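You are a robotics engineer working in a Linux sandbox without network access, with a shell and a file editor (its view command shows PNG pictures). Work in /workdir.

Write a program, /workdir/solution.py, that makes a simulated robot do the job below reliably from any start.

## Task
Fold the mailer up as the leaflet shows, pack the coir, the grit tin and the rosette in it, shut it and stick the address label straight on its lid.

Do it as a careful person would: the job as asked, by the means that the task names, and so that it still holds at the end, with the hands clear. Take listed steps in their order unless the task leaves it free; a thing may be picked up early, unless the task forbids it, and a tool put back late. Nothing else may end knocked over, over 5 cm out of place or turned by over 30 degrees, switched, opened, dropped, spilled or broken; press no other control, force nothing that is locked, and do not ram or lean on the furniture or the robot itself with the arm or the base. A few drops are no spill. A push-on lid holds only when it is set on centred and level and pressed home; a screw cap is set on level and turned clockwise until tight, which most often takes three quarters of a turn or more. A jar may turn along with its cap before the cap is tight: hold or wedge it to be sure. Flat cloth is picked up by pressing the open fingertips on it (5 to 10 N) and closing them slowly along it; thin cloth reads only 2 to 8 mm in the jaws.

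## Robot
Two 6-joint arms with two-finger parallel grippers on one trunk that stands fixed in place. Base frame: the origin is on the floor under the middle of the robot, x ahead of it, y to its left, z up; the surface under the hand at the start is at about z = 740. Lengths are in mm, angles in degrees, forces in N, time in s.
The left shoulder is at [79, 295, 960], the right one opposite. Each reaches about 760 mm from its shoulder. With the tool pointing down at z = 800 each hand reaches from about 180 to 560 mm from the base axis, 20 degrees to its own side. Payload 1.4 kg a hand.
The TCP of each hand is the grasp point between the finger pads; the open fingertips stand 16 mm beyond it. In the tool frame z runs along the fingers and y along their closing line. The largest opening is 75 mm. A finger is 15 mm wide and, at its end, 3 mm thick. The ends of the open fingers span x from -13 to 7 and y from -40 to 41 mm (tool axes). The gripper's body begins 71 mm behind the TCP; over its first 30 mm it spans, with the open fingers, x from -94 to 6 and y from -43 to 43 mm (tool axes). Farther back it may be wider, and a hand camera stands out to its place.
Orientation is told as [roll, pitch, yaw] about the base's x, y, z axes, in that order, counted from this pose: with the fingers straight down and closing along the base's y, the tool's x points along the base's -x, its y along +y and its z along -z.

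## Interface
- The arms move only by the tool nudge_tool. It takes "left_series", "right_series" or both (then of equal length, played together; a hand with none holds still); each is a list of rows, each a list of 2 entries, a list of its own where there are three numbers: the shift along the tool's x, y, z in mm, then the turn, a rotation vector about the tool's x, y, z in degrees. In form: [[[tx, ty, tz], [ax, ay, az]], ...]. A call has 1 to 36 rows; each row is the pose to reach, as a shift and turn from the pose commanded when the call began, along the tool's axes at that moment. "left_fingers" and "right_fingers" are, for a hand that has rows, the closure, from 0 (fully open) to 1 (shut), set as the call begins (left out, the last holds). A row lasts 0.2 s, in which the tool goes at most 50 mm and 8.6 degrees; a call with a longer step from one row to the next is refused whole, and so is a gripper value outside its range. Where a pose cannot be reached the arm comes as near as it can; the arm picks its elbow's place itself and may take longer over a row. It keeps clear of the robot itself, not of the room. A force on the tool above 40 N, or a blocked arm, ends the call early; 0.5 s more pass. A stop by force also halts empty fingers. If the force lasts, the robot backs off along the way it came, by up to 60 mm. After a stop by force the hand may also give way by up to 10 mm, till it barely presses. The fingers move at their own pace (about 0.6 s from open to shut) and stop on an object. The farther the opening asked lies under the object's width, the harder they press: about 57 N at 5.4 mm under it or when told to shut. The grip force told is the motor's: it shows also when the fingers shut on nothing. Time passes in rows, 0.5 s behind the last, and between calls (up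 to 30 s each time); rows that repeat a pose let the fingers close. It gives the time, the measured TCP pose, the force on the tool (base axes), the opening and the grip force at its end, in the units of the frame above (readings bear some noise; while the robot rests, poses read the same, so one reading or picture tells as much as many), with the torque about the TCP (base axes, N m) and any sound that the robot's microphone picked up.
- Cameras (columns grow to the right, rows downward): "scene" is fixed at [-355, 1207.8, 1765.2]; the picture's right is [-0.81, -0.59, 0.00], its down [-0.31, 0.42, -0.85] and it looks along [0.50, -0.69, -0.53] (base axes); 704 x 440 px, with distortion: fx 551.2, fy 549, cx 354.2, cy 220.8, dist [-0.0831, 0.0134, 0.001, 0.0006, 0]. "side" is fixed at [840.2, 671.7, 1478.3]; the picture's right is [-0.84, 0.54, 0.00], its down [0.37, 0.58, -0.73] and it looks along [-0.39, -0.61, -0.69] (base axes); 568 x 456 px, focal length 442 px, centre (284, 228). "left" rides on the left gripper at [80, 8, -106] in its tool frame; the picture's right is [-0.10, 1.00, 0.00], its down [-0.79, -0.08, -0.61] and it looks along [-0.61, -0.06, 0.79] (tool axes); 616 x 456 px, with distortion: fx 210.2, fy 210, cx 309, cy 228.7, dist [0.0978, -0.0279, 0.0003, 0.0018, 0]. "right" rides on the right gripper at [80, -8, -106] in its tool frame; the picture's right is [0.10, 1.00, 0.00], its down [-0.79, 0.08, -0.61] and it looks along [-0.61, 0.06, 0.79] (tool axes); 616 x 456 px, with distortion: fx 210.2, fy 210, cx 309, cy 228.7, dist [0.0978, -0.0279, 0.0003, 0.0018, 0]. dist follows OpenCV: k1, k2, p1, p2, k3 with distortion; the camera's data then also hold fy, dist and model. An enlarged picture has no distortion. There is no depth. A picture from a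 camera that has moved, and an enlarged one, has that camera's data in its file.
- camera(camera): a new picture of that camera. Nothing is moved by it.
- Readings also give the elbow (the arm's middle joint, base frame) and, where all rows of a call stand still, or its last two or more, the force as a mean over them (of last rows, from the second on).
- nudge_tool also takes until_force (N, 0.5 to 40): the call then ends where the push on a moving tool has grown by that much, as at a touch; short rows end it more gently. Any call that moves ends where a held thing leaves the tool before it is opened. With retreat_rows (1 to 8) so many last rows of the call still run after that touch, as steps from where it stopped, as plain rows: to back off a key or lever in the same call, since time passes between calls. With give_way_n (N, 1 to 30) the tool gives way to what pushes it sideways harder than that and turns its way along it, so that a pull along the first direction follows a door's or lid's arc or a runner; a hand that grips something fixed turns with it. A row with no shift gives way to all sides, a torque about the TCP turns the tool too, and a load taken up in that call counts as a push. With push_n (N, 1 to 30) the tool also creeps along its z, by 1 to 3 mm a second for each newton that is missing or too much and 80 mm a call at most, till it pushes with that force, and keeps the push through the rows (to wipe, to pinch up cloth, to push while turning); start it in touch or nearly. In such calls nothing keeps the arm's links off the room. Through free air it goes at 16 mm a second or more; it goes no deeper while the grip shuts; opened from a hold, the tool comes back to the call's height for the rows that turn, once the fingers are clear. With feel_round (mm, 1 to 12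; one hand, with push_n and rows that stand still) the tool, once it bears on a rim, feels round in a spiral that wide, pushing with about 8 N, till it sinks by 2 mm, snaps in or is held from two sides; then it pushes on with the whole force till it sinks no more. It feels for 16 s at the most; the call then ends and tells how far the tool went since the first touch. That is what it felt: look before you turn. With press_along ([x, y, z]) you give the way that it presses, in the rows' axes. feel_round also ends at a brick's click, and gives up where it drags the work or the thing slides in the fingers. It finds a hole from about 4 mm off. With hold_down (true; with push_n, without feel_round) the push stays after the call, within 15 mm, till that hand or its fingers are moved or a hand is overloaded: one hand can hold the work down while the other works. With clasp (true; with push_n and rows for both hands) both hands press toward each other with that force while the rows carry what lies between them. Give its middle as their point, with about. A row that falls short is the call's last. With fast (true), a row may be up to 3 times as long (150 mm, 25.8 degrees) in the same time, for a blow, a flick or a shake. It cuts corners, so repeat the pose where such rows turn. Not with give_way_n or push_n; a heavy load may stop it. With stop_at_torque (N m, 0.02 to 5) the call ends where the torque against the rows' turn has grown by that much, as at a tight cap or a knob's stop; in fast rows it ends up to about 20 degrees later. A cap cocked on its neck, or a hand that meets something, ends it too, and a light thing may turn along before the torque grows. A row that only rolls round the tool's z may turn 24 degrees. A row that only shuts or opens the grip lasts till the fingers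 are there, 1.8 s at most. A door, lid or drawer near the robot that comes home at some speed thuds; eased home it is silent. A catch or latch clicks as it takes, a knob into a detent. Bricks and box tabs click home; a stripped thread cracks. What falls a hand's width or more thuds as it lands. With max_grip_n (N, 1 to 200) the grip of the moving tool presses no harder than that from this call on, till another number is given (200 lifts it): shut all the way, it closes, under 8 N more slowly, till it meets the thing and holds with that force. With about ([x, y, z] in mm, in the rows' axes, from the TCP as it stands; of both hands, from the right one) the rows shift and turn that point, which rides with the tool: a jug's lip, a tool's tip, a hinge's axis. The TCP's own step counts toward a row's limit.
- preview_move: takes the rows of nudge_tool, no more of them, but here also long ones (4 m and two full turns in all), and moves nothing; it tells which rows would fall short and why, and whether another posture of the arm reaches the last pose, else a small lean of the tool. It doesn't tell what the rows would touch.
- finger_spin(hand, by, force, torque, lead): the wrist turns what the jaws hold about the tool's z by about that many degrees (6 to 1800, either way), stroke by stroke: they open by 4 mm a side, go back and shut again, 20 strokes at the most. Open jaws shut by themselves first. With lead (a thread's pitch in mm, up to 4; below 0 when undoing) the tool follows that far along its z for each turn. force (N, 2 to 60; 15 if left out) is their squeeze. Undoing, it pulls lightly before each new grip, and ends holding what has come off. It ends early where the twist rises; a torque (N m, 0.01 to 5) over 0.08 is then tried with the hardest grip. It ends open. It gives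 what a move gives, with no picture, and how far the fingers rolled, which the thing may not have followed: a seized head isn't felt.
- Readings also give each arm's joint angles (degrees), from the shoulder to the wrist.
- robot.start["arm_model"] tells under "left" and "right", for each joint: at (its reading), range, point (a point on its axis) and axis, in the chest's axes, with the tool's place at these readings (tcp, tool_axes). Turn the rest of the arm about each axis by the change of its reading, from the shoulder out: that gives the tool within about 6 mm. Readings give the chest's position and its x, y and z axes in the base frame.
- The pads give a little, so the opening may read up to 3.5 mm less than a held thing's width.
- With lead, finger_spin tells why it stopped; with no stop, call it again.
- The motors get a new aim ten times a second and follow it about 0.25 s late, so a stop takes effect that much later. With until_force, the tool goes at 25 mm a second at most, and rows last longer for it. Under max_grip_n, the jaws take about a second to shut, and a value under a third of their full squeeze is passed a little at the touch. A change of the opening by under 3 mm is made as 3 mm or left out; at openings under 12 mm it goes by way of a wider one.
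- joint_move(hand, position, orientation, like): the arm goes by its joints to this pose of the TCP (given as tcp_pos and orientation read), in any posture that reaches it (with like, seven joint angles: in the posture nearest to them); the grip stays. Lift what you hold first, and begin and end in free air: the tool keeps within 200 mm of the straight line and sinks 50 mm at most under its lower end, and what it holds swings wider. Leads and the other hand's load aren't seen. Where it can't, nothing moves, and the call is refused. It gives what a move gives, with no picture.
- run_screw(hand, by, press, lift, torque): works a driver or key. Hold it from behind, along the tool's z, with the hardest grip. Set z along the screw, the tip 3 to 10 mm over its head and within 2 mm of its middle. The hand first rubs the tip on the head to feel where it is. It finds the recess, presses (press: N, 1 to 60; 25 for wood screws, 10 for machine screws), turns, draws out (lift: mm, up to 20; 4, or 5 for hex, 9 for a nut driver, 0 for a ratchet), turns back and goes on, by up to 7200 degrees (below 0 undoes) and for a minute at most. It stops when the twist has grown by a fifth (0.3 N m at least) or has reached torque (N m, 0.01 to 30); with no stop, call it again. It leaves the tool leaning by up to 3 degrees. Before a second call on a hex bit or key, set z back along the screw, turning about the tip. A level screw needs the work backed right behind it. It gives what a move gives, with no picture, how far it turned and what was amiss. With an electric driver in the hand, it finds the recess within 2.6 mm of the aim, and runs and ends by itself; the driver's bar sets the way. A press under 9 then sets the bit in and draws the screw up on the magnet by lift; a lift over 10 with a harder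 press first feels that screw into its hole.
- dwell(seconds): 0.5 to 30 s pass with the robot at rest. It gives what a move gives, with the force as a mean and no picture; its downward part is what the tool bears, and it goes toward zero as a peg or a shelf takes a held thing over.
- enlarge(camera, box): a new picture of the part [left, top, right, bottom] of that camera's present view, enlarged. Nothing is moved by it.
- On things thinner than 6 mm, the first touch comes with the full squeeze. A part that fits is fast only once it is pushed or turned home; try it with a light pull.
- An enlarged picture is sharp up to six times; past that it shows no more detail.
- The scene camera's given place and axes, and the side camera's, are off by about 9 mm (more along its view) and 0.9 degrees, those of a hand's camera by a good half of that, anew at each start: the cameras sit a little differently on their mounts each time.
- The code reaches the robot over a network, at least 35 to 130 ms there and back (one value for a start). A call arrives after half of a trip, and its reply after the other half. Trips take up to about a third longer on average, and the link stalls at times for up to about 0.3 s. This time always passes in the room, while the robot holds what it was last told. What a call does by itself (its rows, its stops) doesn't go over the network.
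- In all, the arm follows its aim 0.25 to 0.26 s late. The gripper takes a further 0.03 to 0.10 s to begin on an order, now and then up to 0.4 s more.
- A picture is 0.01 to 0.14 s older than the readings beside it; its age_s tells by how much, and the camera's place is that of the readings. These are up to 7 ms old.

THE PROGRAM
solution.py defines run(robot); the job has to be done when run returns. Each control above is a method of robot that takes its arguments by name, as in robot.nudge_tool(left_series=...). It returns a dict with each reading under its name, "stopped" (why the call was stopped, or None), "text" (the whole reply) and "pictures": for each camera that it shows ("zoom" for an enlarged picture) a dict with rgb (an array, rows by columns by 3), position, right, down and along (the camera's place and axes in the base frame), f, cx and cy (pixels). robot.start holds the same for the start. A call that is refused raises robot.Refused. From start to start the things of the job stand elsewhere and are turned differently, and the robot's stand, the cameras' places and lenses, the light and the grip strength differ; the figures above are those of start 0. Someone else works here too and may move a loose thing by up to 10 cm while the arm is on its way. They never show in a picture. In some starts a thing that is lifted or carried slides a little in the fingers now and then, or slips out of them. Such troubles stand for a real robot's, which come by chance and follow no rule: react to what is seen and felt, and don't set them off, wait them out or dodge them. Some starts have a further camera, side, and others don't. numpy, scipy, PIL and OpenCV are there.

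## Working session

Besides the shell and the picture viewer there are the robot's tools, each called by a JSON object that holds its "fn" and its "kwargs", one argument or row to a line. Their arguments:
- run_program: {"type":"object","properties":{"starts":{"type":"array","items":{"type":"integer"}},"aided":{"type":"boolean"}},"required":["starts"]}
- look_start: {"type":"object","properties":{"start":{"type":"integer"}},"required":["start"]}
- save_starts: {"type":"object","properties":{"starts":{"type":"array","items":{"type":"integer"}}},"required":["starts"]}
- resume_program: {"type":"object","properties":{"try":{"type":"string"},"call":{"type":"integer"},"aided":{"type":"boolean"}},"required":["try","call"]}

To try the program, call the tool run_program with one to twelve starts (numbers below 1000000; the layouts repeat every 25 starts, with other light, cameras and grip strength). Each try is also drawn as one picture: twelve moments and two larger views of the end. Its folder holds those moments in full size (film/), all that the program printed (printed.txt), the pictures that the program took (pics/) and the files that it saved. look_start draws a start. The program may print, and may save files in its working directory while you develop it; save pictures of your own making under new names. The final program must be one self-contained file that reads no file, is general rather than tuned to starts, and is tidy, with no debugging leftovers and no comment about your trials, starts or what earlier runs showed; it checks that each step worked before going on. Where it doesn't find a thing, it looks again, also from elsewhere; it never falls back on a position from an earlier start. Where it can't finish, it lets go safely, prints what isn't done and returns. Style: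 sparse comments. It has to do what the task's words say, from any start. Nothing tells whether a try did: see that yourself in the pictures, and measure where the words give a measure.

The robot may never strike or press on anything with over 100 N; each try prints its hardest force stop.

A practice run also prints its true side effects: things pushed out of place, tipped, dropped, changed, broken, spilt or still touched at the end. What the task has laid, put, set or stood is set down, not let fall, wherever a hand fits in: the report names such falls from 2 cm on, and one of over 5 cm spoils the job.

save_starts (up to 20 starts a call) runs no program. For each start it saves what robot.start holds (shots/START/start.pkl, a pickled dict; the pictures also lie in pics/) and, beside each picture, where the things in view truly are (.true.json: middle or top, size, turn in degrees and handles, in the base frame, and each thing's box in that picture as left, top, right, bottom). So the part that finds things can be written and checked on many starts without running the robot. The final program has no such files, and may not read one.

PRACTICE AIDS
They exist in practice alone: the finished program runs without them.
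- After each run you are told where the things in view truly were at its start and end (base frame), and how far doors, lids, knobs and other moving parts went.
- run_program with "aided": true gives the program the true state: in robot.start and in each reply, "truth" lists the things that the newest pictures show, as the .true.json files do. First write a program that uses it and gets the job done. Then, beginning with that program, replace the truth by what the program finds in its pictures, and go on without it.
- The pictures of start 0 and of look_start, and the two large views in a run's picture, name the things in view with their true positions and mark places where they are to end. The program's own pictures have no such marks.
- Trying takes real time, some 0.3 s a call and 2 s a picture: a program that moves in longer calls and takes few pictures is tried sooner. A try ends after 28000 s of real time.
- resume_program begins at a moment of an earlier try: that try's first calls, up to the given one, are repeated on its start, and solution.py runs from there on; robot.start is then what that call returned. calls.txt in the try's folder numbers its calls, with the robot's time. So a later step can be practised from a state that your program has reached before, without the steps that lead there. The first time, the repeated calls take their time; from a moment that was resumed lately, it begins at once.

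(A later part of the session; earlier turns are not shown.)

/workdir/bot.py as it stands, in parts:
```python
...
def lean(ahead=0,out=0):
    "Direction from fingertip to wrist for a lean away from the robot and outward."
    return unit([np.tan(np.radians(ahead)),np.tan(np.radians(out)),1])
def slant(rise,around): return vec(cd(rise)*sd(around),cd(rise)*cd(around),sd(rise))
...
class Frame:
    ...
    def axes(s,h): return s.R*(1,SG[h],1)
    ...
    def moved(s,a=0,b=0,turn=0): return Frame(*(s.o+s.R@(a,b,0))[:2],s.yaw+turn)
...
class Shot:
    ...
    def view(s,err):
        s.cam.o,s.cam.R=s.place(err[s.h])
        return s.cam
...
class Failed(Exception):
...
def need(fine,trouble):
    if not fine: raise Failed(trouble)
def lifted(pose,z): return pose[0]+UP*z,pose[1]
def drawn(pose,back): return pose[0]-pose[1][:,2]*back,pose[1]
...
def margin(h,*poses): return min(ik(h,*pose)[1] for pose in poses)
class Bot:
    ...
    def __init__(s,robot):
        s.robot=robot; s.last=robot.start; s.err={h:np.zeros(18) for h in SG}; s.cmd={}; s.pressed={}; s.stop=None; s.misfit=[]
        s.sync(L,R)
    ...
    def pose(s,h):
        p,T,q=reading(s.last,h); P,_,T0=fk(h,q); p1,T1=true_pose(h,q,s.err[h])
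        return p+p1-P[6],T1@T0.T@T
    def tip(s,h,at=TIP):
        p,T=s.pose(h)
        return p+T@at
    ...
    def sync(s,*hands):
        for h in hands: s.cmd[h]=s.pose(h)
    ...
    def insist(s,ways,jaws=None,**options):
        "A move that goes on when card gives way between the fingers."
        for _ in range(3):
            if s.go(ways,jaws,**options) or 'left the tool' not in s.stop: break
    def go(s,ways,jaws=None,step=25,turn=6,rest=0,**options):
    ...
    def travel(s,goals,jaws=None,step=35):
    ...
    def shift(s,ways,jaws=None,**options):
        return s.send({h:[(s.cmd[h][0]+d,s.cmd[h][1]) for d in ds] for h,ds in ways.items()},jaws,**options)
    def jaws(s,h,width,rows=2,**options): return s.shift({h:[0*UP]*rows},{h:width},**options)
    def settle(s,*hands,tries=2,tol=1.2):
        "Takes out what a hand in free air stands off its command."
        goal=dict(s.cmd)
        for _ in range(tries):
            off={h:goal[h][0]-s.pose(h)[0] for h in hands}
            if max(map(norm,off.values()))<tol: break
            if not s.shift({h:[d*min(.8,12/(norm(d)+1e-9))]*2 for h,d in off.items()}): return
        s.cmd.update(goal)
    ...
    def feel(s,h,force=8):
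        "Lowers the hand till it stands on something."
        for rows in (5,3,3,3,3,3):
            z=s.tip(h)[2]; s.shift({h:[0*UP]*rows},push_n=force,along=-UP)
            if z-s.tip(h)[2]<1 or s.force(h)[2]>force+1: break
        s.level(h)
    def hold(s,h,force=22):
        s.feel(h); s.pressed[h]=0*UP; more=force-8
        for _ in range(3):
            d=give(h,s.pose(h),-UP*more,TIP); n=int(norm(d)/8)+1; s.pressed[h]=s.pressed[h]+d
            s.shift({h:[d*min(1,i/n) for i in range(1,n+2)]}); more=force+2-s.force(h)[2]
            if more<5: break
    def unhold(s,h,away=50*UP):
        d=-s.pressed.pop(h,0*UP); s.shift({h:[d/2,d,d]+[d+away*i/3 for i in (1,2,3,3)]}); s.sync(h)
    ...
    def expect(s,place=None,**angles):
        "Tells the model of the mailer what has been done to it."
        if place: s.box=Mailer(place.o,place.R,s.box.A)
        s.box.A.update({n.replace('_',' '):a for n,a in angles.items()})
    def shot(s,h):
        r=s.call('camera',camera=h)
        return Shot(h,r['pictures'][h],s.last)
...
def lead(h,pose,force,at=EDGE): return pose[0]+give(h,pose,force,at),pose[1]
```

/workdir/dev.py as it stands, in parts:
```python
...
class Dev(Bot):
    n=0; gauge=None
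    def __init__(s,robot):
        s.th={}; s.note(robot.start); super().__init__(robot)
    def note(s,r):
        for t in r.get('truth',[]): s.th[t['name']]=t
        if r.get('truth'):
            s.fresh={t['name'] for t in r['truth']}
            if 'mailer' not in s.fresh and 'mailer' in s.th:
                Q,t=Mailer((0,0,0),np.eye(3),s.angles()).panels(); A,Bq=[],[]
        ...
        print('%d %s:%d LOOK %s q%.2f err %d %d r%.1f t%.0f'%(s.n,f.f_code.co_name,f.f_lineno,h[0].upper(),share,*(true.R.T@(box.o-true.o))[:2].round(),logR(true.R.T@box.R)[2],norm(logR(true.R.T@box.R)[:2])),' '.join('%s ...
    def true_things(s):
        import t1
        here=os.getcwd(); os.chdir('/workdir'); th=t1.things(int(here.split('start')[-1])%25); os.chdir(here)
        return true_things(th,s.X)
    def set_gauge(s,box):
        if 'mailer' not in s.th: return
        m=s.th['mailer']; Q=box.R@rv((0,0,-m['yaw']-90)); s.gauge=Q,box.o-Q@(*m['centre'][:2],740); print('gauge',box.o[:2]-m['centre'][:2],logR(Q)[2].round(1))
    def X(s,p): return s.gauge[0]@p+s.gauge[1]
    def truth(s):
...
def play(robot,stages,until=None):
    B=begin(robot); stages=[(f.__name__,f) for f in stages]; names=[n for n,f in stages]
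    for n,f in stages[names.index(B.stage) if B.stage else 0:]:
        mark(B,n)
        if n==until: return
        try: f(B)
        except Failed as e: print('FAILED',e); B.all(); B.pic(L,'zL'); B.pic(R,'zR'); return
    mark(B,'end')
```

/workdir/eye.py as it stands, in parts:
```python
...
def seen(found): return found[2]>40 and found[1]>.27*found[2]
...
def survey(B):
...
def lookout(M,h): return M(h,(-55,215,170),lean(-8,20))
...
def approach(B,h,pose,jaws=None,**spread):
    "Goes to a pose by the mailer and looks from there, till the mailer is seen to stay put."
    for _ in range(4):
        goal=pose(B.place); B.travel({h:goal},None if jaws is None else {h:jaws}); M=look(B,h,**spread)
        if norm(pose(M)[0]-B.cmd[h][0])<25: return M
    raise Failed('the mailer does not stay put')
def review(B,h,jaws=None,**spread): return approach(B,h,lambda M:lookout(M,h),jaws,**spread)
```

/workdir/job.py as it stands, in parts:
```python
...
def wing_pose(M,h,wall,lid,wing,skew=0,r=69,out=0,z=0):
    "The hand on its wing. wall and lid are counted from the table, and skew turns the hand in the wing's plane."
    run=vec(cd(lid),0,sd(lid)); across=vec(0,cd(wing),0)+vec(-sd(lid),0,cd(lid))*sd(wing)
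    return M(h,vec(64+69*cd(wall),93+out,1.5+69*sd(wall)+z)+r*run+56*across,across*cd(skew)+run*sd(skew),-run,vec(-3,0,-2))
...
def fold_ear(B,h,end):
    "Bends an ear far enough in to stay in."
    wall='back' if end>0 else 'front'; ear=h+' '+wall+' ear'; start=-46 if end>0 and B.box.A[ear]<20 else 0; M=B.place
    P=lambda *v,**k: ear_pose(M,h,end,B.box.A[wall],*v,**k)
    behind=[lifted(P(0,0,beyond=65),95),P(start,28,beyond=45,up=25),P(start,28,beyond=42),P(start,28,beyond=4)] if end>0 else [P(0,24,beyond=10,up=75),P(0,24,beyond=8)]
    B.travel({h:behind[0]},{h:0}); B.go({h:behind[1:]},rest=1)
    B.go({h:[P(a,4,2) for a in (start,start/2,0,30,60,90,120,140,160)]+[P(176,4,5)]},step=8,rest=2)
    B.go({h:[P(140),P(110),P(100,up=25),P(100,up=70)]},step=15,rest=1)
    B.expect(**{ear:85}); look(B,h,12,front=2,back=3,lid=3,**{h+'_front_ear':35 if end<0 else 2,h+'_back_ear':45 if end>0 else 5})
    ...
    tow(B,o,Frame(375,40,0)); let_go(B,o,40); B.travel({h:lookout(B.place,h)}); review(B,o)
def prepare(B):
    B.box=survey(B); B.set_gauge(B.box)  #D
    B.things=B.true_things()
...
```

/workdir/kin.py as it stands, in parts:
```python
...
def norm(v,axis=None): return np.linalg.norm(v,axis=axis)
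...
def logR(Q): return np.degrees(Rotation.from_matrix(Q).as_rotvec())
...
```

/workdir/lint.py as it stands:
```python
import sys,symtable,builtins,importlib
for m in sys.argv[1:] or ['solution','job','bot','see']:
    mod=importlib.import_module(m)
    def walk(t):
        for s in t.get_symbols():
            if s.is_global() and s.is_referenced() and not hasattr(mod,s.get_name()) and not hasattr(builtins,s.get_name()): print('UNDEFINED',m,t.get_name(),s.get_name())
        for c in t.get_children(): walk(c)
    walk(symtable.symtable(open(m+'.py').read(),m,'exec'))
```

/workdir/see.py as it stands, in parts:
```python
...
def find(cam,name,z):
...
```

```bash
cd /workdir && python3 - <<'E'
s=open('eye.py').read()
s+='''ROOM=Frame(0,0,0)
FOOT={'coir':9,'grit tin':9,'rosette':9,'label':75}
def spy(cam,name,foot,near=None,within=135):
    "The thing's place in this picture, or None."
    found=[(misfit,v) for misfit,v in find(cam,name,TABLE+foot) if misfit<(4.5 if name=='rosette' else 2.4)]
    if near is not None: found=[(misfit+norm(v[:2]-near.o[:2])/80,v) for misfit,v in found if norm(v[:2]-near.o[:2])<within]
    return Frame(*min(found,key=lambda f:f[0])[1]) if found else None
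def scout(B,h,*names):
    "Looks over a hand's side of the table, from one place after another, till the things are found."
    missing=list(names)
    for x,y,pitch in ((390,390,20),(440,300,10),(370,490,25),(330,380,0),(430,160,15),(460,420,30),(320,220,0)):
        B.travel({h:ROOM(h,(x,y,195),lean(-pitch,0))},{h:0}); cam=B.shot(h).view(B.err)
        for name in list(missing):
            place=spy(cam,name,FOOT[name],B.seen.get(name),300)
            B.judge_thing(name,place,cam)  #D
            if place: B.seen[name]=place; missing.remove(name)
        if not missing: return
    raise Failed('not found: '+', '.join(missing))
def close_in(B,h,name,pose,jaws):
    "Goes to a pose by a thing and looks from there, till the thing is seen to stay put."
    for _ in range(5):
        was=B.seen[name]; B.travel({h:pose(was)},{h:jaws}); cam=B.shot(h).view(B.err); place=spy(cam,name,FOOT[name],was)
        B.judge_thing(name,place,cam)  #D
        if place is None: B.go({h:lifted(B.cmd[h],max(0,900-B.cmd[h][0][2]))}); scout(B,h,name); continue
        B.seen[name]=place
        if norm(place.o-was.o)<25: return place
    raise Failed('the '+name+' does not stay put')
def obstacles(B):
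    "Points on the upper rims of the feeder, the board and the goods."
    def rim(F,a,b,z): return [F.o+F.R@(u*a/2,v*b/2,z) for u in np.linspace(-1,1,9) for v in np.linspace(-1,1,9) if max(abs(u),abs(v))==1]
    row=B.seen['rosette'].o-B.seen['coir'].o; board=Frame(*B.seen['grit tin'].o[:2],np.degrees(np.arctan2(row[1],row[0])))
    return np.array(rim(B.seen['label'].moved(38),120,118,77)+rim(board,260,100,9)+[p for name in FOOT if name!='label' for p in rim(Frame(*B.seen[name].o[:2],board.yaw),48,60,42)])
'''
open('eye.py','w').write(s)
s=open('bot.py').read()
s=s.replace("s.stop=None; s.misfit=[]","s.stop=None; s.misfit=[]; s.seen={}")
open('bot.py','w').write(s)
s=open('dev.py').read()
s=s.replace("    def true_things(s):","""    def judge_thing(s,name,place,cam):
        t=s.th.get('address label' if name=='label' else name); os.makedirs('looks',exist_ok=True); pickle.dump((name,cam.rgb,cam.o,cam.R,cam.f,cam.c,cam.dist,t and s.X(t['centre'])),open('looks/%03d%s.pkl'%(s.n,name[0]),'wb'))
        if place is None or t is None: return print(s.n,'SPY',name,place and place.o[:2])
        print(s.n,'SPY',name,'err',(place.o-s.X(t['centre']))[:2].round(1),'r%.1f'%((place.yaw-t['yaw']-90*(name=='label')-logR(s.gauge[0])[2]+90)%180-90) if name in ('coir','label') else '',t['centre'],t['tilt'])
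    def true_things(s):""")
s=s.replace("def X(s,p): return s.gauge[0]@p+s.gauge[1]","def X(s,p): return s.gauge[0]@p+s.gauge[1] if s.gauge else vec(*p)")
s=s.replace("    n=0; gauge=None","    n=0; gauge=None; seen={}")
open('dev.py','w').write(s)
s=open('job.py').read()
s=s[:s.index("def prepare(B)")]+'''# For each of the goods: its widths, where along the box it lands and where it is slid to, and the hand's lean.
GOODS={'coir':((44,64),-49,-49,20),'grit tin':((51,),21,10,14),'rosette':((43,),65,59,8)}
def grasp(place,side,tilt):
    "A hand that closes across side and leans toward it, with its fingertips at place."
    T=axes(-UP*cd(tilt)-side*sd(tilt),side)
    return place-T@vec(3,0,16),T
def best_grasp(name,F):
    "The heading, lean and width with which a thing is best taken."
    widths,_,_,least=GOODS[name]; turns=[(F.yaw+90*k,widths[k%2]) for k in range(4)] if name=='coir' else [(turn,widths[0]) for turn in range(0,360,15)]
    def worth(g):
        reach=margin(L,*(grasp(F.o+UP*z,g[0],g[1]) for z in (10,80)))
        return min(reach,8)+reach/50+g[0][1]/4-(g[1]-least)/3-(g[2]-widths[0])/2
    return max(((rv(UP*turn)[:,0],least+more,width) for turn,width in turns for more in (0,6,12)),key=worth)
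def fetch(B,name):
    "Takes one of the goods off the board; gives the lean of the hand."
    side,tilt,width=best_grasp(name,B.seen[name]); opening=min(75,width+24)
    F=close_in(B,L,name,lambda F:grasp(F.o+UP*80,*best_grasp(name,F)[:2]),opening)
    side,tilt,width=min((best_grasp(name,F),(side,tilt,width)),key=lambda g:(name!='coir')*-g[0]@B.cmd[L][1][:,0]); G=lambda z: grasp(F.o+UP*z,side,tilt)
    B.go({L:G(45)},{L:min(75,width+24)},rest=1); B.settle(L); B.go({L:G(16)},step=12,rest=1); B.settle(L,tries=1); B.feel(L,4); foot=B.tip(L)[2]-TABLE
    need(foot<20,'a finger landed on the '+name)
    B.go({L:G(foot+4)},rest=1); B.jaws(L,0,6,max_grip_n=12); need(abs(B.width(L)-width)<8,'the '+name+' was missed')
    need(B.go({L:[G(foot+20),G(75)]},step=15),'the '+name+' slipped')
    return tilt
def put(B,name,tilt):
    _,land,b,_=GOODS[name]; P=lambda M,b,z: grasp(M.o+M.R@(-2,b,z),M.R[:,1],tilt)
    B.travel({L:P(B.place,190,100)},step=25); M=approach(B,L,lambda M:P(M,land,105)); B.settle(L)
    need(B.go({L:[P(M,land,30),P(M,land,10),P(M,b,8)]},step=12,rest=1),'the '+name+' did not go in')
    B.jaws(L,B.width(L)+8,max_grip_n=200); B.go({L:[P(M,b+10*sd(tilt),25),P(M,b+30*sd(tilt),115)]},step=20)
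def unpacked(B):
    "The goods that are not seen in the box."
    M=approach(B,L,lambda M:M(L,(-15,20,135),lean(-15,5)),0); cam=B.shot(L).view(B.err)
    for name in GOODS: B.judge_thing(name,spy(cam,name,3,M,90),cam)  #D
    return [name for name in GOODS if spy(cam,name,3,M,90) is None]
def pack(B):
    left=list(GOODS); scout(B,L,*left)  #D
    for name in left: put(B,name,fetch(B,name))
    need(not unpacked(B),'not packed')
def lid_angle(B): return B.box.A['back']+B.box.A['lid']-90
def on_lid(lid,u,v=0):
    "A point u along the lid from its hinge and v off its inner face; lid is counted from upright."
    return vec(64-u*sd(lid)-v*cd(lid),0,70+u*cd(lid)-v*sd(lid))
def hold_front(B,h):
    P=lambda M,z,a=-63: M(h,(a,60,z),lean(0,15),0)
    M=approach(B,h,lambda M:P(M,120,-80),30); B.go({h:[P(M,85),P(M,42)]},rest=1); B.settle(h); B.jaws(h,0)
    need(B.width(h)>1,'the front wall was missed')
def leave_front(B,h):
    B.jaws(h,30); B.sync(h); B.shift({h:[B.place.axes(h)@(-z/8,z/3,z) for z in (10,30,50,80,110)]}); B.travel({h:lookout(B.place,h)})
def fold_wing(B,h):
    M=review(B,h,0,lid=8,**{h+'_wing':8}); lid=lid_angle(B)
    def P(angle,r=48,gap=5,force=3):
        n=on_lid(lid,0,cd(angle))-on_lid(lid,0)-vec(0,sd(angle),0); p=on_lid(lid,66,r*sd(angle))+(0,93+r*cd(angle),0)-n*gap
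        return lead(h,M(h,p,slant(40,np.interp(angle,[0,60,165],[0,-5,-45])),(0,0,-1)),M.axes(h)@n*force,TIP)
    B.travel({h:P(0,110,25,0)},{h:0}); B.go({h:P(0,46,25,0)},rest=1)
    B.go({h:[P(v) for v in (0,25,50,75,100,120,140,155,168)]},step=10,rest=2)
    B.go({h:[P(v,48,5,0) for v in (140,110,80,60)]+[P(50,48,30,0),P(40,100,30,0)]},step=20,rest=1)
    B.expect(**{h+'_wing':80}); review(B,h,lid=8,**{h+'_wing':20})
def fold_wings(B):
    for h in (R,L):
        hold_front(B,OTHER[h]); fold_wing(B,h); leave_front(B,OTHER[h])
def tuck_pose(M,h,lid,angle,r=30,down=0):
    w=vec(-sd(angle),0,cd(angle)); out=np.interp(angle,[20,80],[38,25])
    return M(h,on_lid(lid,125)+(0,25+(r-30)*.8,-down)+w*r,w*cd(out)+(0,sd(out),0),0)
def fold_tuck(B,h):
    M=review(B,h,50,lid=8,tuck=8); lid=lid_angle(B); P=lambda *v: tuck_pose(M,h,lid,*v)
    B.travel({h:P(5,95)}); B.go({h:P(5)},rest=1); B.jaws(h,0); need(B.width(h)>1,'the tuck flap was missed')
    B.go({h:[P(25,30,6),P(50,30,10),P(70,30,12),P(84,30,12)]},step=12,turn=5,rest=1); B.go({h:P(45)},step=12,turn=5,rest=1)
    B.jaws(h,30); B.go({h:P(45,95)},rest=1); B.expect(M.moved(30),tuck=40); review(B,h,shift=25,lid=8,tuck=15)
def shut_pose(M,h,lid,tuck,width,tilt,gap=2):
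    a=lid+tuck; p=on_lid(lid,125)+42*vec(-sd(a),0,cd(a))+gap*vec(cd(a),0,sd(a))
    return M(h,p+(0,10,0),lean(-tilt,8),0,pad=vec(-cd(tilt),0,-sd(tilt))*width/2)
def shut(B,h):
    "One hand tips the lid forward and bends the tuck flap in; the other presses the lid home."
    o=OTHER[h]; M=B.place; lid=lid_angle(B); P=lambda *v: shut_pose(M,h,*v); start=P(lid,B.box.A['tuck'],75,25,18)
    B.travel({h:lifted(start,45)},{h:75}); B.go({h:start},rest=1)
    B.go({h:[P(*v) for v in [(lid+2,55,75,24),(6,75,75,22),(14,95,75,20),(26,105,75,18),(36,110,75,15)]]},step=8,rest=1)
    for v in [(37,115,60,13),(38,122,48,12),(38,130,38,13)]: B.insist({h:P(*v)},{h:v[2]},step=8,rest=2)
    for lid in (48,58,66,72): B.insist({h:P(lid,130,38,lid-25)},step=8,rest=1)
    Q=lambda lid,gap: M(o,on_lid(lid,55,-gap)+(0,45,0),lean(-3,25),0)
    B.travel({o:Q(72,70)},{o:0}); B.go({o:Q(72,0)},step=10,rest=1); B.insist({h:drawn(B.cmd[h],50)},step=8,rest=1)
    B.go({o:[Q(lid,-3) for lid in (80,86,92)]},step=5,rest=1); B.hold(o,15); B.unhold(o,70*UP)
    B.expect(lid=90,tuck=90,left_wing=90,right_wing=90); B.travel({h:lookout(M,h)}); review(B,o,shift=15,lid=6)
def tuck(B): fold_tuck(B,L)
def shut_box(B): shut(B,L)
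def prepare(B):
    B.box=survey(B); B.set_gauge(B.box)  #D
    scout(B,L,*GOODS); scout(B,R,'label'); B.things=obstacles(B)
STAGES=[prepare,take_wing,raise_back,crease_back,raise_front,first_ears,second_ears,first_side,second_side,pack,fold_wings,tuck,shut_box]
'''
s=s.replace("behind=[lifted(P(0,0,beyond=65),95),","behind=[M(h,(55,205,115),lean(-10,35),245),")
open('job.py','w').write(s)
s=open('dev.py').read()
s=s.replace("for n,f in stages[names.index(B.stage) if B.stage else 0:]:","if B.stage=='end': B.stage=B.done and names[names.index(B.done)+1]\n    for n,f in stages[names.index(B.stage) if B.stage else 0:]:")
s=s.replace("        try: f(B)\n","        try: f(B); B.done=n\n").replace("gauge=None; seen={}","gauge=None; seen={}; done='second_side'")
open('dev.py','w').write(s)
E
grep -n "def tuck\|def shut_box" job.py; python3 lint.py job eye; tail -3 runs/146_start13/calls.txt
```

```text
288:def tuck_pose(M,h,lid,angle,r=30,down=0):
310:def tuck(B): fold_tuck(B,L)
311:def shut_box(B): shut(B,L)
279 491.8 s nudge_tool
280 493.4 s nudge_tool
281 493.5 s camera
```

{"fn": "resume_program", "kwargs": {
  "try": "146_start13",
  "call": 281,
  "aided": true
}}

```text
start 13: the program ran to its end; ended at 787 s after 141 calls; force stops 0; side effects: parcel lid is still touched; parcel flap is still touched; picture: runs/147_start13/film.png
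truly, at the start (base frame, mm): mailer middle [409.0, 68.0, 741.0], turned -92.0 degrees; coir middle [368.0, 440.0, 760.0], turned 103.0 degrees; mailer inside top [413.0, 68.0, 743.0], turned -92.0 degrees; grit tin middle [451.0, 459.0, 760.0], turned 103.0 degrees; rosette middle [533.0, 477.0, 766.0], turned 103.0 degrees; address label middle [503.0, -289.0, 815.0], turned -79.0 degrees; label feeder middle [539.0, -282.0, 777.0], turned -79.0 degrees; mailer right inner wall middle [403.0, -145.0, 741.0], turned to 0.0 degrees (shut 90.0, open 0.0); goods board middle [451.0, 459.0, 744.0], turned 103.0 degrees; mailer right wall top middle [404.0, -107.0, 741.0], turned to 0.0 degrees (shut 90.0, open 0.0); mailer right front ear middle [308.0, -58.0, 741.0], turned to -0.0 degrees (shut 90.0, open 0.0); mailer right outer wall middle [405.0, -70.0, 741.0], turned to 0.0 degrees (shut 90.0, open 0.0); mailer right back ear middle [502.0, -63.0, 741.0], turned to 0.0 degrees (shut 90.0, open 0.0); mailer left inner wall middle [415.0, 281.0, 741.0], turned to 0.0 degrees (shut 90.0, open 0.0)
truly, at the end (base frame, mm): mailer middle [395.0, 161.0, 778.0], turned 3.0 degrees; coir middle [416.0, 203.0, 765.0], turned 3.0 degrees; mailer inside top [395.0, 166.0, 777.0], turned 3.0 degrees; grit tin middle [359.0, 198.0, 767.0], turned 100.0 degrees; rosette middle [319.0, 205.0, 768.0], turned -151.0 degrees; address label middle [503.0, -289.0, 815.0], turned -79.0 degrees; mailer tuck flap middle [389.0, 286.0, 944.0], turned to 36.5 degrees (shut 90.0, open 0.0); mailer lid middle [389.0, 275.0, 856.0], turned to 17.5 degrees (shut 90.0, open 0.0); mailer left lid wing middle [294.0, 246.0, 865.0], turned to 80.3 degrees (shut 90.0, open 0.0); mailer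 left wall top middle [293.0, 196.0, 834.0], turned to 90.8 degrees (shut 90.0, open 0.0); mailer left inner wall middle [298.0, 176.0, 807.0], turned to 88.6 degrees (shut 90.0, open 0.0); mailer left outer wall middle [291.0, 176.0, 807.0], turned to 89.6 degrees (shut 90.0, open 0.0); mailer back wall middle [391.0, 234.0, 769.0], turned to 89.0 degrees (shut 90.0, open 0.0); mailer left back ear middle [293.0, 205.0, 785.0], turned to 89.6 degrees (shut 90.0, open 0.0); mailer right lid wing middle [506.0, 275.0, 859.0], turned to 15.1 degrees (shut 90.0, open 0.0); mailer left front ear middle [296.0, 147.0, 826.0], turned to 89.6 degrees (shut 90.0, open 0.0)
truly, parts that move: mailer right inner wall turns from 90 (shut) to 0 (open) degrees: 0 at the start, 0 to 110.6 on the way, 84.6 at the end; mailer right wall top turns from 90 (shut) to 0 (open) degrees: 0 at the start, 0 to 95.3 on the way, 94.8 at the end; mailer right front ear turns from 90 (shut) to 0 (open) degrees: -0 at the start, -1.2 to 164 on the way, 89.6 at the end; mailer right outer wall turns from 90 (shut) to 0 (open) degrees: 0 at the start, 0 to 90.4 on the way, 89.6 at the end; mailer right back ear turns from 90 (shut) to 0 (open) degrees: 0 at the start, -39.9 to 172 on the way, 89.6 at the end; mailer left inner wall turns from 90 (shut) to 0 (open) degrees: 0 at the start, 0 to 109.7 on the way, 88.6 at the end; mailer front wall turns from 90 (shut) to 0 (open) degrees: 92.3 at the start, 84.4 to 93.8 on the way, 90.4 at the end; mailer back wall turns from 90 (shut) to 0 (open) degrees: 91.6 at the start, 77.7 to 93 on the way, 89 at the end
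```

```bash
cd /workdir && ./lg
```

```text
== pack /281 t=493
282 scout:78 trav L 26 348 196 F -6 -3 -2 w0
283 SPY coir None
283 SPY grit tin err [4.  3.2]  [451.0, 459.0, 760.0] 0
283 SPY rosette err [2.5 2.4]  [533.0, 477.0, 766.0] 0
284 scout:78 trav L 78 259 196 F -8 1 -4 w0
285 SPY coir None
286 scout:78 trav L 8 452 195 F 5 2 1 w0
287 SPY coir err [4.2 1.7] r-0.8 [368.0, 440.0, 760.0] 0
288 close_in:88 trav L -7 405 84 F -1 1 2 w68.2
289 SPY coir err [2.6 2.4] r0.0 [368.0, 440.0, 760.0] 0
290 fetch:247 go L -10 406 49 F -1 0 3 w68.2
291 fetch:247 sett L -9 408 45 F -4 -3 2 w68.2
292 fetch:247 go L -9 408 17 F -5 -1 3 w68.2
293 fetch:247 feel L -8 409 12 F -2 -1 3 w68.2
294 fetch:247 feel L -8 409 12 F -3 -1 7 w67.9
295 fetch:249 go L -8 409 13 F -1 0 -1 w68.2
296 fetch:249 jaws L -6 410 14 F 1 0 0 w43.3
297 fetch:250 go L -5 410 70 F 1 0 -4 w43.3
298 put:254 trav L 1 193 97 F 6 0 -2 w43.3
299 approach:63 trav L 0 -52 105 F -6 5 0 w43.3
300 put:254 LOOK L q0.43 err -1 0 r-0.2 t0 
301 put:254 sett L -3 -50 103 F 5 -4 -2 w43.3
302 put:254 sett L -2 -49 104 F -1 1 -3 w43.3
303 put:255 go L -6 -48 11 F 0 0 3 w43.3
304 put:256 jaws L -6 -48 11 F 1 0 3 w51.5
305 put:256 go L -3 -41 114 F 0 -1 -3 w51.5
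306 close_in:88 trav L 75 428 81 F -6 -2 0 w74.9 lid=-18
307 SPY grit tin err [4.7 1.5]  [451.0, 459.0, 760.0] 0
308 fetch:247 go L 71 426 47 F 0 0 3 w74.9
309 fetch:247 sett L 72 426 45 F -1 0 2 w74.9
310 fetch:247 sett L 71 423 45 F 3 2 0 w74.9
311 fetch:247 go L 72 424 18 F -1 0 2 w74.9
312 fetch:247 sett L 71 424 17 F -4 -2 3 w74.9
313 fetch:247 feel L 70 425 11 F -2 -1 6 w74.9
314 fetch:249 go L 71 424 12 F -3 -2 5 w74.9
315 fetch:249 jaws L 71 425 12 F -1 -1 2 w49.5
316 fetch:250 go L 74 426 68 F 1 -1 -4 w49.9
317 put:254 trav L -5 190 96 F 5 -2 -2 w49.5 Lwin=2
318 approach:63 trav L -5 17 101 F -6 5 -1 w49.9
319 put:254 LOOK L q0.35 err 0 5 r0.4 t0 
320 put:254 sett L -4 18 105 F -5 3 -1 w49.9
321 put:254 sett L -3 18 106 F -7 4 -1 w49.9
322 put:255 go L -4 16 9 F -4 4 3 w49.5
323 put:256 jaws L -2 15 9 F -1 2 1 w57.7
324 put:256 go L 1 20 112 F 0 -1 -3 w57.7
325 close_in:88 trav L 145 443 81 F -9 -3 -1 w66.7 x=373 y=43
326 SPY rosette err [6.1 2.3]  [533.0, 477.0, 766.0] 0
327 fetch:247 go L 144 442 48 F 0 0 3 w66.7
328 fetch:247 sett L 141 441 42 F 6 3 0 w66.7
329 fetch:247 sett L 145 443 46 F -9 -3 0 w66.7
330 fetch:247 go L 143 442 18 F -8 -3 2 w66.7
331 fetch:247 sett L 143 441 17 F 1 0 2 w66.7
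332 fetch:247 feel L 143 442 11 F -1 0 4 w66.7
333 fetch:247 feel L 143 442 11 F -4 -1 7 w66.7
334 fetch:249 go L 144 442 12 F -3 0 3 w66.7
335 fetch:249 jaws L 145 443 12 F -1 0 2 w44.1
336 fetch:250 go L 147 444 67 F 1 0 -3 w44.1
337 put:254 trav L -10 189 96 F 5 -1 -1 w44.1
338 approach:63 trav L -5 63 102 F -7 4 0 w44.1
339 put:254 LOOK L q0.35 err 1 0 r-0.3 t0 Lwin=8/1
340 put:254 sett L -6 64 103 F -2 1 -3 w44.1
341 put:254 sett L -6 64 104 F -2 1 -2 w44.1
342 put:255 go L -4 60 10 F -4 4 2 w44.1
343 put:256 jaws L -3 59 10 F 0 1 2 w52.3
344 put:256 go L 0 60 113 F 0 -1 -3 w52.3
345 approach:63 trav L -17 23 133 F 6 -4 0 w0
346 unpacked:259 LOOK L q0.48 err 0 -1 r-0.6 t0 Lwin=8/1 Ltop=92/86
347 SPY coir err [ 1.3 -1.3] r-0.7 [375.0, -5.0, 754.0] 0
347 SPY grit tin err [0.6 0.5]  [378.0, 57.0, 754.0] 0
347 SPY rosette err [-0.1  0.7]  [381.0, 103.0, 760.0] 0
== fold_wings /347 t=600
348 approach:63 trav L -81 64 120 F 0 0 -1 w30
349 hold_front:272 LOOK L q0.44 err 0 -3 r-0.6 t0 Lwin=8/1
350 hold_front:272 go L -65 63 45 F 0 -1 2 w30
351 hold_front:272 sett L -63 59 41 F -3 4 2 w30
352 hold_front:272 sett L -62 58 41 F -4 4 2 w30
353 hold_front:272 jaws L -64 59 42 F -1 1 1 w2.3 x=375
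354 approach:63 trav R -63 217 170 F 6 -1 0 w0
355 fold_wing:277 LOOK R q0.45 err -2 2 r-0.2 t0 lid=-18/-18? Rwin=2/0?
356 fold_wing:281 trav R 107 205 125 F -8 -1 0 w0
357 fold_wing:281 go R 104 139 125 F 2 1 2 w0
358 fold_wing:282 go R 78 98 146 F -4 14 9 w0 lid=-4 Rwin=69 x=379 y=66 yaw=6
359 fold_wing:283 go R 43 207 143 F 5 0 -1 w0 Rwin=33 x=371 y=58 yaw=1
360 approach:63 trav R -61 226 170 F 6 1 0 w0 lid=-1
361 fold_wing:284 LOOK R q0.42 err -1 2 r-0.1 t0 lid=-2/-1 Rwin=35/33?
362 leave_front:275 jaws L -59 45 42 F 0 1 3 w30.4
363 leave_front:275 shif L -66 76 149 F 0 0 -2 w30.4
364 leave_front:275 trav L -53 217 168 F -3 -1 -1 w30.4
365 approach:63 trav R -81 56 119 F -4 5 -1 w30
366 hold_front:272 LOOK R q0.41 err 0 1 r-0.3 t0 
367 hold_front:272 go R -65 60 42 F -1 0 2 w30
368 hold_front:272 sett R -63 58 42 F -4 3 2 w30
369 hold_front:272 jaws R -64 58 41 F -5 5 2 w2.3
370 approach:63 trav L -53 215 168 F -5 -1 -1 w0
371 fold_wing:277 LOOK L q0.50 err 0 -1 r-0.8 t0 lid=-3/-1 Lwin=9/2
372 fold_wing:281 trav L 98 198 131 F -8 -3 1 w0
373 fold_wing:281 go L 92 135 130 F 8 2 0 w0
374 fold_wing:282 go L 54 45 136 F -5 4 1 w0 lid=-12 Lwin=155
375 fold_wing:283 go L 32 185 135 F 4 1 -2 w0 Lwin=80
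376 approach:63 trav L -50 212 168 F 6 1 0 w0
377 fold_wing:284 LOOK L q0.52 err 2 1 r-0.9 t0 lid=-8/-12? Lwin=81/80
378 leave_front:275 jaws R -65 59 41 F 1 -1 1 w30
379 leave_front:275 shif R -73 92 149 F 0 0 -4 w30 lid=-5
380 leave_front:275 trav R -56 214 168 F 7 -2 1 w30
== tuck /380 t=673
381 approach:63 trav L -49 213 168 F -4 -1 -1 w49.9
382 fold_tuck:292 LOOK L q0.56 err 2 1 r-1.0 t0 lid=-7/-5? tuck=-1/-1?
383 fold_tuck:293 trav L 76 76 287 F -8 2 -5 w49.9
384 fold_tuck:293 go L 77 23 226 F -1 1 3 w49.9
385 fold_tuck:293 jaws L 71 24 225 F 3 0 5 w2 lid=-2 tuck=8 x=377 yaw=-1
386 fold_tuck:294 go L 52 27 197 F 0 -1 8 w2 lid=0 tuck=90 y=36 yaw=11 tilt=5
387 fold_tuck:294 go L 29 15 221 F -2 1 1 w2 lid=6 tuck=41 x=411 y=63 yaw=6 tilt=3
388 fold_tuck:295 jaws L 24 17 216 F -2 0 -1 w30 lid=2 tilt=0
389 fold_tuck:295 go L -13 72 264 F 3 -3 2 w30
390 approach:63 trav L -40 215 168 F -5 -1 -2 w30
391 fold_tuck:295 LOOK L q0.50 err 1 -1 r-0.1 t0 lid=2/2? tuck=38/41?
== shut_box /391 t=696
392 shut:302 trav L 82 4 300 F -8 7 -6 w74.5
393 shut:302 go L 77 6 250 F 8 -7 3 w74.5
394 shut:303 go L 3 8 150 F 0 1 3 w74.5 lid=15 tuck=53 Ltop=89 Linn=90 Rwin=29
395 shut:304 insi L 5 7 144 F -4 5 0 w60.5 back=91 lid=19
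396 shut:304 insi L 17 5 141 F -3 4 5 w48.4 lid=16 tuck=50 x=400 y=61
397 shut:304 insi L 24 5 142 F 2 -1 12 w44.5 lid=12 tuck=54 x=397 y=59
398 shut:305 insi L 14 5 133 F -2 3 16 w44.5 lid=25 Lwin=82 tilt=2
399 shut:305 insi L 8 6 125 F -5 6 18 w44.1 lid=32 tuck=58 Lwin=86 Rwin=24 Rtop=95 x=399 y=56 tilt=0
400 shut:305 insi L -5 8 113 F -5 0 15 w44.1 lid=43 tuck=54 Rwin=10 x=405
401 shut:305 insi L -11 7 105 F -5 2 14 w44.1 lid=49 x=408
402 shut:307 trav R 39 40 155 F -7 4 0 w0 Rwin=4
403 shut:307 go R 37 33 95 F 8 0 6 w0 Rinn=84
404 shut:307 insi L -25 7 112 F 0 -1 0 w36.3 lid=55 tuck=27 Lwin=88 Rwin=-0 x=393 y=62 !! stopped in row 5 (left hand): the held thing left the tool; the commanded pose is now the measured one
405 shut:307 insi L -18 6 119 F 3 -2 -2 w36.3 lid=48 tuck=36 Rwin=4 x=369 y=64
406 shut:308 go R 63 50 74 F 0 1 6 w0
407 shut:308 hold R 63 51 73 F 1 0 10 w0
408 shut:308 hold R 63 51 72 F 0 1 18 w0
409 shut:308 unho R 61 50 133 F 0 1 -3 w0
410 shut:309 trav L 113 36 167 F -1 6 -1 w38.2 back=89 lid=18 Lwin=80 x=383 y=165 yaw=94 tilt=36
411 approach:63 trav R -322 -31 174 F 0 7 0 w0 Rwin=15
412 shut:309 LOOK R q0.19 err -98 -27 r-90.1 t40 lid=94/18 tuck=90/36 Lwin=90/80 Rwin=90/15
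413 look:58 go R -322 -32 174 F 0 3 0 w0
414 look:58 trav R -322 -32 174 F 0 3 -1 w0
415 shut:309 LOOK R q0.18 err -98 -28 r-90.5 t40 lid=96/18 tuck=90/36 Lwin=90/80 Rwin=90/15
416 look:58 go R -321 -32 174 F 0 2 -1 w0
417 look:58 trav R -321 -55 199 F 0 6 1 w0
418 shut:309 LOOK R q0.18 err -91 -23 r-89.8 t39 lid=90/18 tuck=89/36 Lwin=90/80 Rwin=90/15
419 look:58 go R -321 -56 199 F 0 4 0 w0
420 look:58 trav R -319 -80 224 F 0 6 1 w0
FAILED the mailer is not to be seen as it should be
  ALL front 90 | back 89 | lid 18 | tuck 36 | left front ear 90 | left back ear 90 | left wing 80 | left outer 90 | left top 91 | left inner 89 | right front ear 90 | right back ear 90 | right wing 15 | right outer 90 | right top 95 | right inner 85 | M [382.9
422 786.9 s camera
```

```bash
cd /workdir && python3 - <<'E'
s=open('job.py').read()
old=s[s.index("def fold_wing(B,h)"):s.index("def tuck_pose")]
new='''def wing_push(M,h,lid,angle,r=48,gap=5,force=3):
    n=on_lid(lid,0,cd(angle))-on_lid(lid,0)-vec(0,sd(angle),0); p=on_lid(lid,66,r*sd(angle))+(0,93+r*cd(angle),0)-n*gap
    return lead(h,M(h,p,slant(40,np.interp(angle,[0,60,165],[0,-5,-45])),(0,0,-1)),M.axes(h)@n*force,TIP)
def fold_wing(B,h):
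    "Bends a wing nearly onto the lid, which gives way forward at first."
    M=B.place; lid=lid_angle(B); ahead=max(lid,-2); P=lambda *v: wing_push(M,h,*v)
    B.travel({h:P(lid,0,110,25,0)},{h:0}); B.go({h:P(lid,0,46,25,0)},rest=1)
    B.go({h:[P(lid,0)]+[P(ahead+more,angle) for angle,more in ((25,3),(50,6),(75,6),(100,3),(120,0),(140,0),(155,-1),(170,-3))]},step=10,rest=2)
    B.go({h:[P(ahead,angle,48,5,0) for angle in (140,110,80,60)]+[P(ahead,50,48,30,0),P(ahead,40,100,30,0)]},step=20,rest=1)
    B.expect(lid=ahead+90-B.box.A['back'],**{h+'_wing':75}); review(B,h,shift=12,lid=8,**{h+'_wing':25})
def fold_wings(B):
    for h in (R,L):
        hold_front(B,OTHER[h]); review(B,h,0,lid=8,**{h+'_wing':8})
        for _ in range(3):
            if B.box.A[h+' wing']<77: fold_wing(B,h)
        leave_front(B,OTHER[h]); need(B.box.A[h+' wing']>70,'the '+h+' wing does not stay in')
'''
s=s.replace(old,new)
open('job.py','w').write(s)
E
cat > solution.py <<'E'
import sys; sys.path.insert(0,'/workdir')
from dev import *
from job import *
def run(robot): play(robot,STAGES)
E
python3 lint.py job
```

```text
(no output)
```

{"fn": "resume_program", "kwargs": {
  "try": "147_start13",
  "call": 347,
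  "aided": true
}}

```text
start 13: the program ran to its end; ended at 711 s after 47 calls; force stops 0; side effects: none; picture: runs/148_start13/film.png
truly, at the start (base frame, mm): mailer middle [409.0, 68.0, 741.0], turned -92.0 degrees; coir middle [368.0, 440.0, 760.0], turned 103.0 degrees; mailer inside top [413.0, 68.0, 743.0], turned -92.0 degrees; grit tin middle [451.0, 459.0, 760.0], turned 103.0 degrees; rosette middle [533.0, 477.0, 766.0], turned 103.0 degrees; address label middle [503.0, -289.0, 815.0], turned -79.0 degrees; label feeder middle [539.0, -282.0, 777.0], turned -79.0 degrees; mailer right inner wall middle [403.0, -145.0, 741.0], turned to 0.0 degrees (shut 90.0, open 0.0); goods board middle [451.0, 459.0, 744.0], turned 103.0 degrees; mailer right wall top middle [404.0, -107.0, 741.0], turned to 0.0 degrees (shut 90.0, open 0.0); mailer right front ear middle [308.0, -58.0, 741.0], turned to -0.0 degrees (shut 90.0, open 0.0); mailer right outer wall middle [405.0, -70.0, 741.0], turned to 0.0 degrees (shut 90.0, open 0.0); mailer right back ear middle [502.0, -63.0, 741.0], turned to 0.0 degrees (shut 90.0, open 0.0); mailer left inner wall middle [415.0, 281.0, 741.0], turned to 0.0 degrees (shut 90.0, open 0.0)
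truly, at the end (base frame, mm): mailer middle [387.0, 39.0, 741.0], turned -93.0 degrees; coir middle [380.0, -6.0, 754.0], turned -93.0 degrees; mailer inside top [391.0, 39.0, 743.0], turned -93.0 degrees; grit tin middle [384.0, 56.0, 754.0], turned 26.0 degrees; rosette middle [387.0, 101.0, 760.0], turned 91.0 degrees; address label middle [503.0, -289.0, 815.0], turned -79.0 degrees; mailer left lid wing middle [452.0, 150.0, 875.0], turned to 32.6 degrees (shut 90.0, open 0.0); mailer right lid wing middle [431.0, -60.0, 877.0], turned to 78.5 degrees (shut 90.0, open 0.0); mailer right wall top middle [382.0, -61.0, 811.0], turned to 85.9 degrees (shut 90.0, open 0.0); mailer left wall top middle [392.0, 139.0, 811.0], turned to 85.6 degrees (shut 90.0, open 0.0); mailer right outer wall middle [382.0, -64.0, 776.0], turned to 89.6 degrees (shut 90.0, open 0.0); mailer left outer wall middle [392.0, 142.0, 776.0], turned to 89.6 degrees (shut 90.0, open 0.0); mailer right inner wall middle [383.0, -57.0, 777.0], turned to 93.5 degrees (shut 90.0, open 0.0); mailer left inner wall middle [392.0, 135.0, 777.0], turned to 93.8 degrees (shut 90.0, open 0.0); mailer lid middle [460.0, 36.0, 872.0], turned to -8.5 degrees (shut 90.0, open 0.0); mailer front wall middle [323.0, 42.0, 776.0], turned to 90.2 degrees (shut 90.0, open 0.0)
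truly, parts that move: mailer right inner wall turns from 90 (shut) to 0 (open) degrees: 0 at the start, 0 to 93.5 on the way, 93.5 at the end; mailer right wall top turns from 90 (shut) to 0 (open) degrees: 0 at the start, 0 to 86.2 on the way, 85.9 at the end; mailer right front ear turns from 90 (shut) to 0 (open) degrees: -0 at the start, -0 to 89.6 on the way, 89.6 at the end; mailer right outer wall turns from 90 (shut) to 0 (open) degrees: 0 at the start, 0 to 89.6 on the way, 89.6 at the end; mailer right back ear turns from 90 (shut) to 0 (open) degrees: 0 at the start, 0 to 89.6 on the way, 89.6 at the end; mailer left inner wall turns from 90 (shut) to 0 (open) degrees: 0 at the start, 0 to 93.8 on the way, 93.8 at the end; mailer left lid wing turns from 90 (shut) to 0 (open) degrees: 7.8 at the start, 1.3 to 43.8 on the way, 32.6 at the end; mailer right lid wing turns from 90 (shut) to 0 (open) degrees: 0.1 at the start, 0.1 to 152.3 on the way, 78.5 at the end
```

```bash
cd /workdir && ./lg | grep -v "sett\|hold_front\|leave_front\|approach"
```

```text
== fold_wings /347 t=600
354 fold_wings:288 LOOK R q0.46 err -2 1 r-0.4 t0 lid=-18/-18? Rwin=1/0?
355 fold_wing:282 trav R 106 207 125 F -8 -1 1 w0
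356 fold_wing:282 go R 104 141 126 F -4 1 3 w0
357 fold_wing:283 go R 56 51 135 F -6 5 1 w0 lid=-16 Rwin=152
358 fold_wing:284 go R 25 191 136 F 5 0 -1 w0 Rwin=79
360 fold_wing:285 LOOK R q0.42 err -2 1 r-0.1 t0 lid=-11/-10 Rwin=81/79
371 fold_wings:288 LOOK L q0.51 err -1 -1 r-1.2 t0 lid=-12/-9 Lwin=5/1
372 fold_wing:282 trav L 106 199 127 F -9 -4 0 w0
373 fold_wing:282 go L 100 135 125 F 8 2 0 w0
374 fold_wing:283 go L 59 46 138 F -5 3 1 w0 lid=-7 Lwin=44 yaw=-2
375 fold_wing:284 go L 28 187 135 F 6 1 -1 w0 Lwin=33
377 fold_wing:285 LOOK L q0.50 err 1 2 r-0.1 t0 lid=-12/-9 Lwin=35/33
378 fold_wing:282 trav L 103 204 128 F -8 -3 0 w0
379 fold_wing:282 go L 100 140 125 F 9 2 -1 w0
380 fold_wing:283 go L 60 48 139 F -5 3 1 w0 Lwin=44
381 fold_wing:284 go L 28 190 134 F 2 1 -2 w0 Lwin=33
383 fold_wing:285 LOOK L q0.49 err 1 2 r-0.1 t0 lid=-12/-9 Lwin=35/33
384 fold_wing:282 trav L 103 204 128 F -8 -4 -1 w0
385 fold_wing:282 go L 100 141 126 F 8 1 -1 w0
386 fold_wing:283 go L 61 49 139 F -5 3 1 w0 Lwin=44
387 fold_wing:284 go L 29 191 134 F 4 1 0 w0 Lwin=33
389 fold_wing:285 LOOK L q0.49 err 2 3 r-0.1 t0 lid=-12/-9 Lwin=35/33
FAILED the left wing does not stay in
  ALL front 90 | back 90 | lid -8 | left front ear 90 | left back ear 90 | left wing 33 | left outer 90 | left top 86 | left inner 94 | right front ear 90 | right back ear 90 | right wing 78 | right outer 90 | right top 86 | right inner 94 | M [377.6  41.4] -2
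394 710.7 s camera
```

```bash
cd /workdir && python3 - <<'E'
s=open('job.py').read()
old=s[s.index("def fold_wing(B,h)"):s.index("def tuck_pose")]
new='''def turn_wing(B,h):
    "Pinches a wing and turns it forward."
    M=B.place; lid=lid_angle(B); wing=B.box.A[h+' wing']; P=lambda lid,wing: wing_pose(M,h,90,90+lid,wing,38,72)
    B.travel({h:drawn(P(lid,wing),60)},{h:44}); B.go({h:P(lid,wing)},rest=1); B.jaws(h,0)
    if B.width(h)>1: B.go({h:[P(lid*(1-k),wing+(108-wing)*k) for k in (.25,.5,.75,1)]+[P(0,80),P(0,56)]},step=12,rest=1)
    B.jaws(h,30); B.go({h:drawn(B.cmd[h],55)})
    B.expect(lid=lid/2+90-B.box.A['back'],**{h+'_wing':45}); review(B,h,0,shift=12,lid=8,**{h+'_wing':22})
def push_wing(B,h):
    "Pushes a wing on, nearly onto the lid."
    M=B.place; lid=lid_angle(B); P=lambda *v: wing_push(M,h,lid,*v)
    B.travel({h:P(25,100,15,0)},{h:0}); B.go({h:P(25,43,15,0)},rest=1)
    B.go({h:[P(angle,r) for angle,r in ((50,43),(75,43),(100,44),(120,46),(140,48),(155,48),(172,48))]},step=10,rest=2)
    B.go({h:[P(angle,48,5,0) for angle in (140,110,80,60)]+[P(50,48,30,0),P(40,100,30,0)]},step=20,rest=1)
    B.expect(**{h+'_wing':75}); review(B,h,shift=12,lid=8,**{h+'_wing':22})
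def fold_wings(B):
    for h in (R,L):
        hold_front(B,OTHER[h]); review(B,h,0,lid=8,**{h+'_wing':8})
        for _ in range(5):
            if B.box.A[h+' wing']<40: turn_wing(B,h)
            elif B.box.A[h+' wing']<77: push_wing(B,h)
        leave_front(B,OTHER[h]); need(B.box.A[h+' wing']>70,'the '+h+' wing does not stay in')
'''
s=s.replace(old,new)
open('job.py','w').write(s)
E
python3 lint.py job
```

```text
(no output)
```

{"fn": "resume_program", "kwargs": {
  "try": "147_start13",
  "call": 347,
  "aided": true
}}

```text
start 13: the program ran to its end; ended at 702 s after 30 calls; force stops 0; side effects: parcel front is still touched; parcel right dust is still touched; picture: runs/149_start13/film.png
truly, at the start (base frame, mm): mailer middle [409.0, 68.0, 741.0], turned -92.0 degrees; coir middle [368.0, 440.0, 760.0], turned 103.0 degrees; mailer inside top [413.0, 68.0, 743.0], turned -92.0 degrees; grit tin middle [451.0, 459.0, 760.0], turned 103.0 degrees; rosette middle [533.0, 477.0, 766.0], turned 103.0 degrees; address label middle [503.0, -289.0, 815.0], turned -79.0 degrees; label feeder middle [539.0, -282.0, 777.0], turned -79.0 degrees; mailer right inner wall middle [403.0, -145.0, 741.0], turned to 0.0 degrees (shut 90.0, open 0.0); goods board middle [451.0, 459.0, 744.0], turned 103.0 degrees; mailer right wall top middle [404.0, -107.0, 741.0], turned to 0.0 degrees (shut 90.0, open 0.0); mailer right front ear middle [308.0, -58.0, 741.0], turned to -0.0 degrees (shut 90.0, open 0.0); mailer right outer wall middle [405.0, -70.0, 741.0], turned to 0.0 degrees (shut 90.0, open 0.0); mailer right back ear middle [502.0, -63.0, 741.0], turned to 0.0 degrees (shut 90.0, open 0.0); mailer left inner wall middle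 [415.0, 281.0, 741.0], turned to 0.0 degrees (shut 90.0, open 0.0)
truly, at the end (base frame, mm): mailer middle [319.0, -65.0, 792.0], turned -136.0 degrees; coir middle [284.0, -87.0, 813.0], turned -137.0 degrees; mailer inside top [322.0, -67.0, 794.0], turned -136.0 degrees; grit tin middle [328.0, -46.0, 798.0], turned -14.0 degrees; rosette middle [360.0, -14.0, 792.0], turned 47.0 degrees; address label middle [503.0, -289.0, 815.0], turned -79.0 degrees; mailer right lid wing middle [312.0, -166.0, 960.0], turned to 30.1 degrees (shut 90.0, open 0.0); mailer left front ear middle [364.0, 37.0, 787.0], turned to 89.6 degrees (shut 90.0, open 0.0); mailer front wall middle [273.0, -11.0, 806.0], turned to 91.1 degrees (shut 90.0, open 0.0); mailer left inner wall middle [386.0, 13.0, 800.0], turned to 93.8 degrees (shut 90.0, open 0.0); mailer left wall top middle [388.0, 28.0, 831.0], turned to 85.6 degrees (shut 90.0, open 0.0); mailer left outer wall middle [391.0, 17.0, 798.0], turned to 89.6 degrees (shut 90.0, open 0.0); mailer left back ear middle [414.0, -8.0, 808.0], turned to 89.6 degrees (shut 90.0, open 0.0); mailer right wall top middle [248.0, -106.0, 881.0], turned to 86.0 degrees (shut 90.0, open 0.0); mailer right outer wall middle [246.0, -121.0, 850.0], turned to 89.6 degrees (shut 90.0, open 0.0); mailer right inner wall middle [251.0, -116.0, 849.0], turned to 93.4 degrees (shut 90.0, open 0.0)
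truly, parts that move: mailer right inner wall turns from 90 (shut) to 0 (open) degrees: 0 at the start, 0 to 93.4 on the way, 93.4 at the end; mailer right wall top turns from 90 (shut) to 0 (open) degrees: 0 at the start, 0 to 86.2 on the way, 86 at the end; mailer right front ear turns from 90 (shut) to 0 (open) degrees: -0 at the start, -0 to 89.6 on the way, 89.6 at the end; mailer right outer wall turns from 90 (shut) to 0 (open) degrees: 0 at the start, 0 to 89.6 on the way, 89.6 at the end; mailer right back ear turns from 90 (shut) to 0 (open) degrees: 0 at the start, 0 to 89.6 on the way, 89.6 at the end; mailer left inner wall turns from 90 (shut) to 0 (open) degrees: 0 at the start, 0 to 93.8 on the way, 93.8 at the end; mailer left wall top turns from 90 (shut) to 0 (open) degrees: 85.5 at the start, 85.5 to 85.6 on the way, 85.6 at the end; mailer lid turns from 90 (shut) to 0 (open) degrees: -17.9 at the start, -17.9 to -2.7 on the way, -8.2 at the end
```

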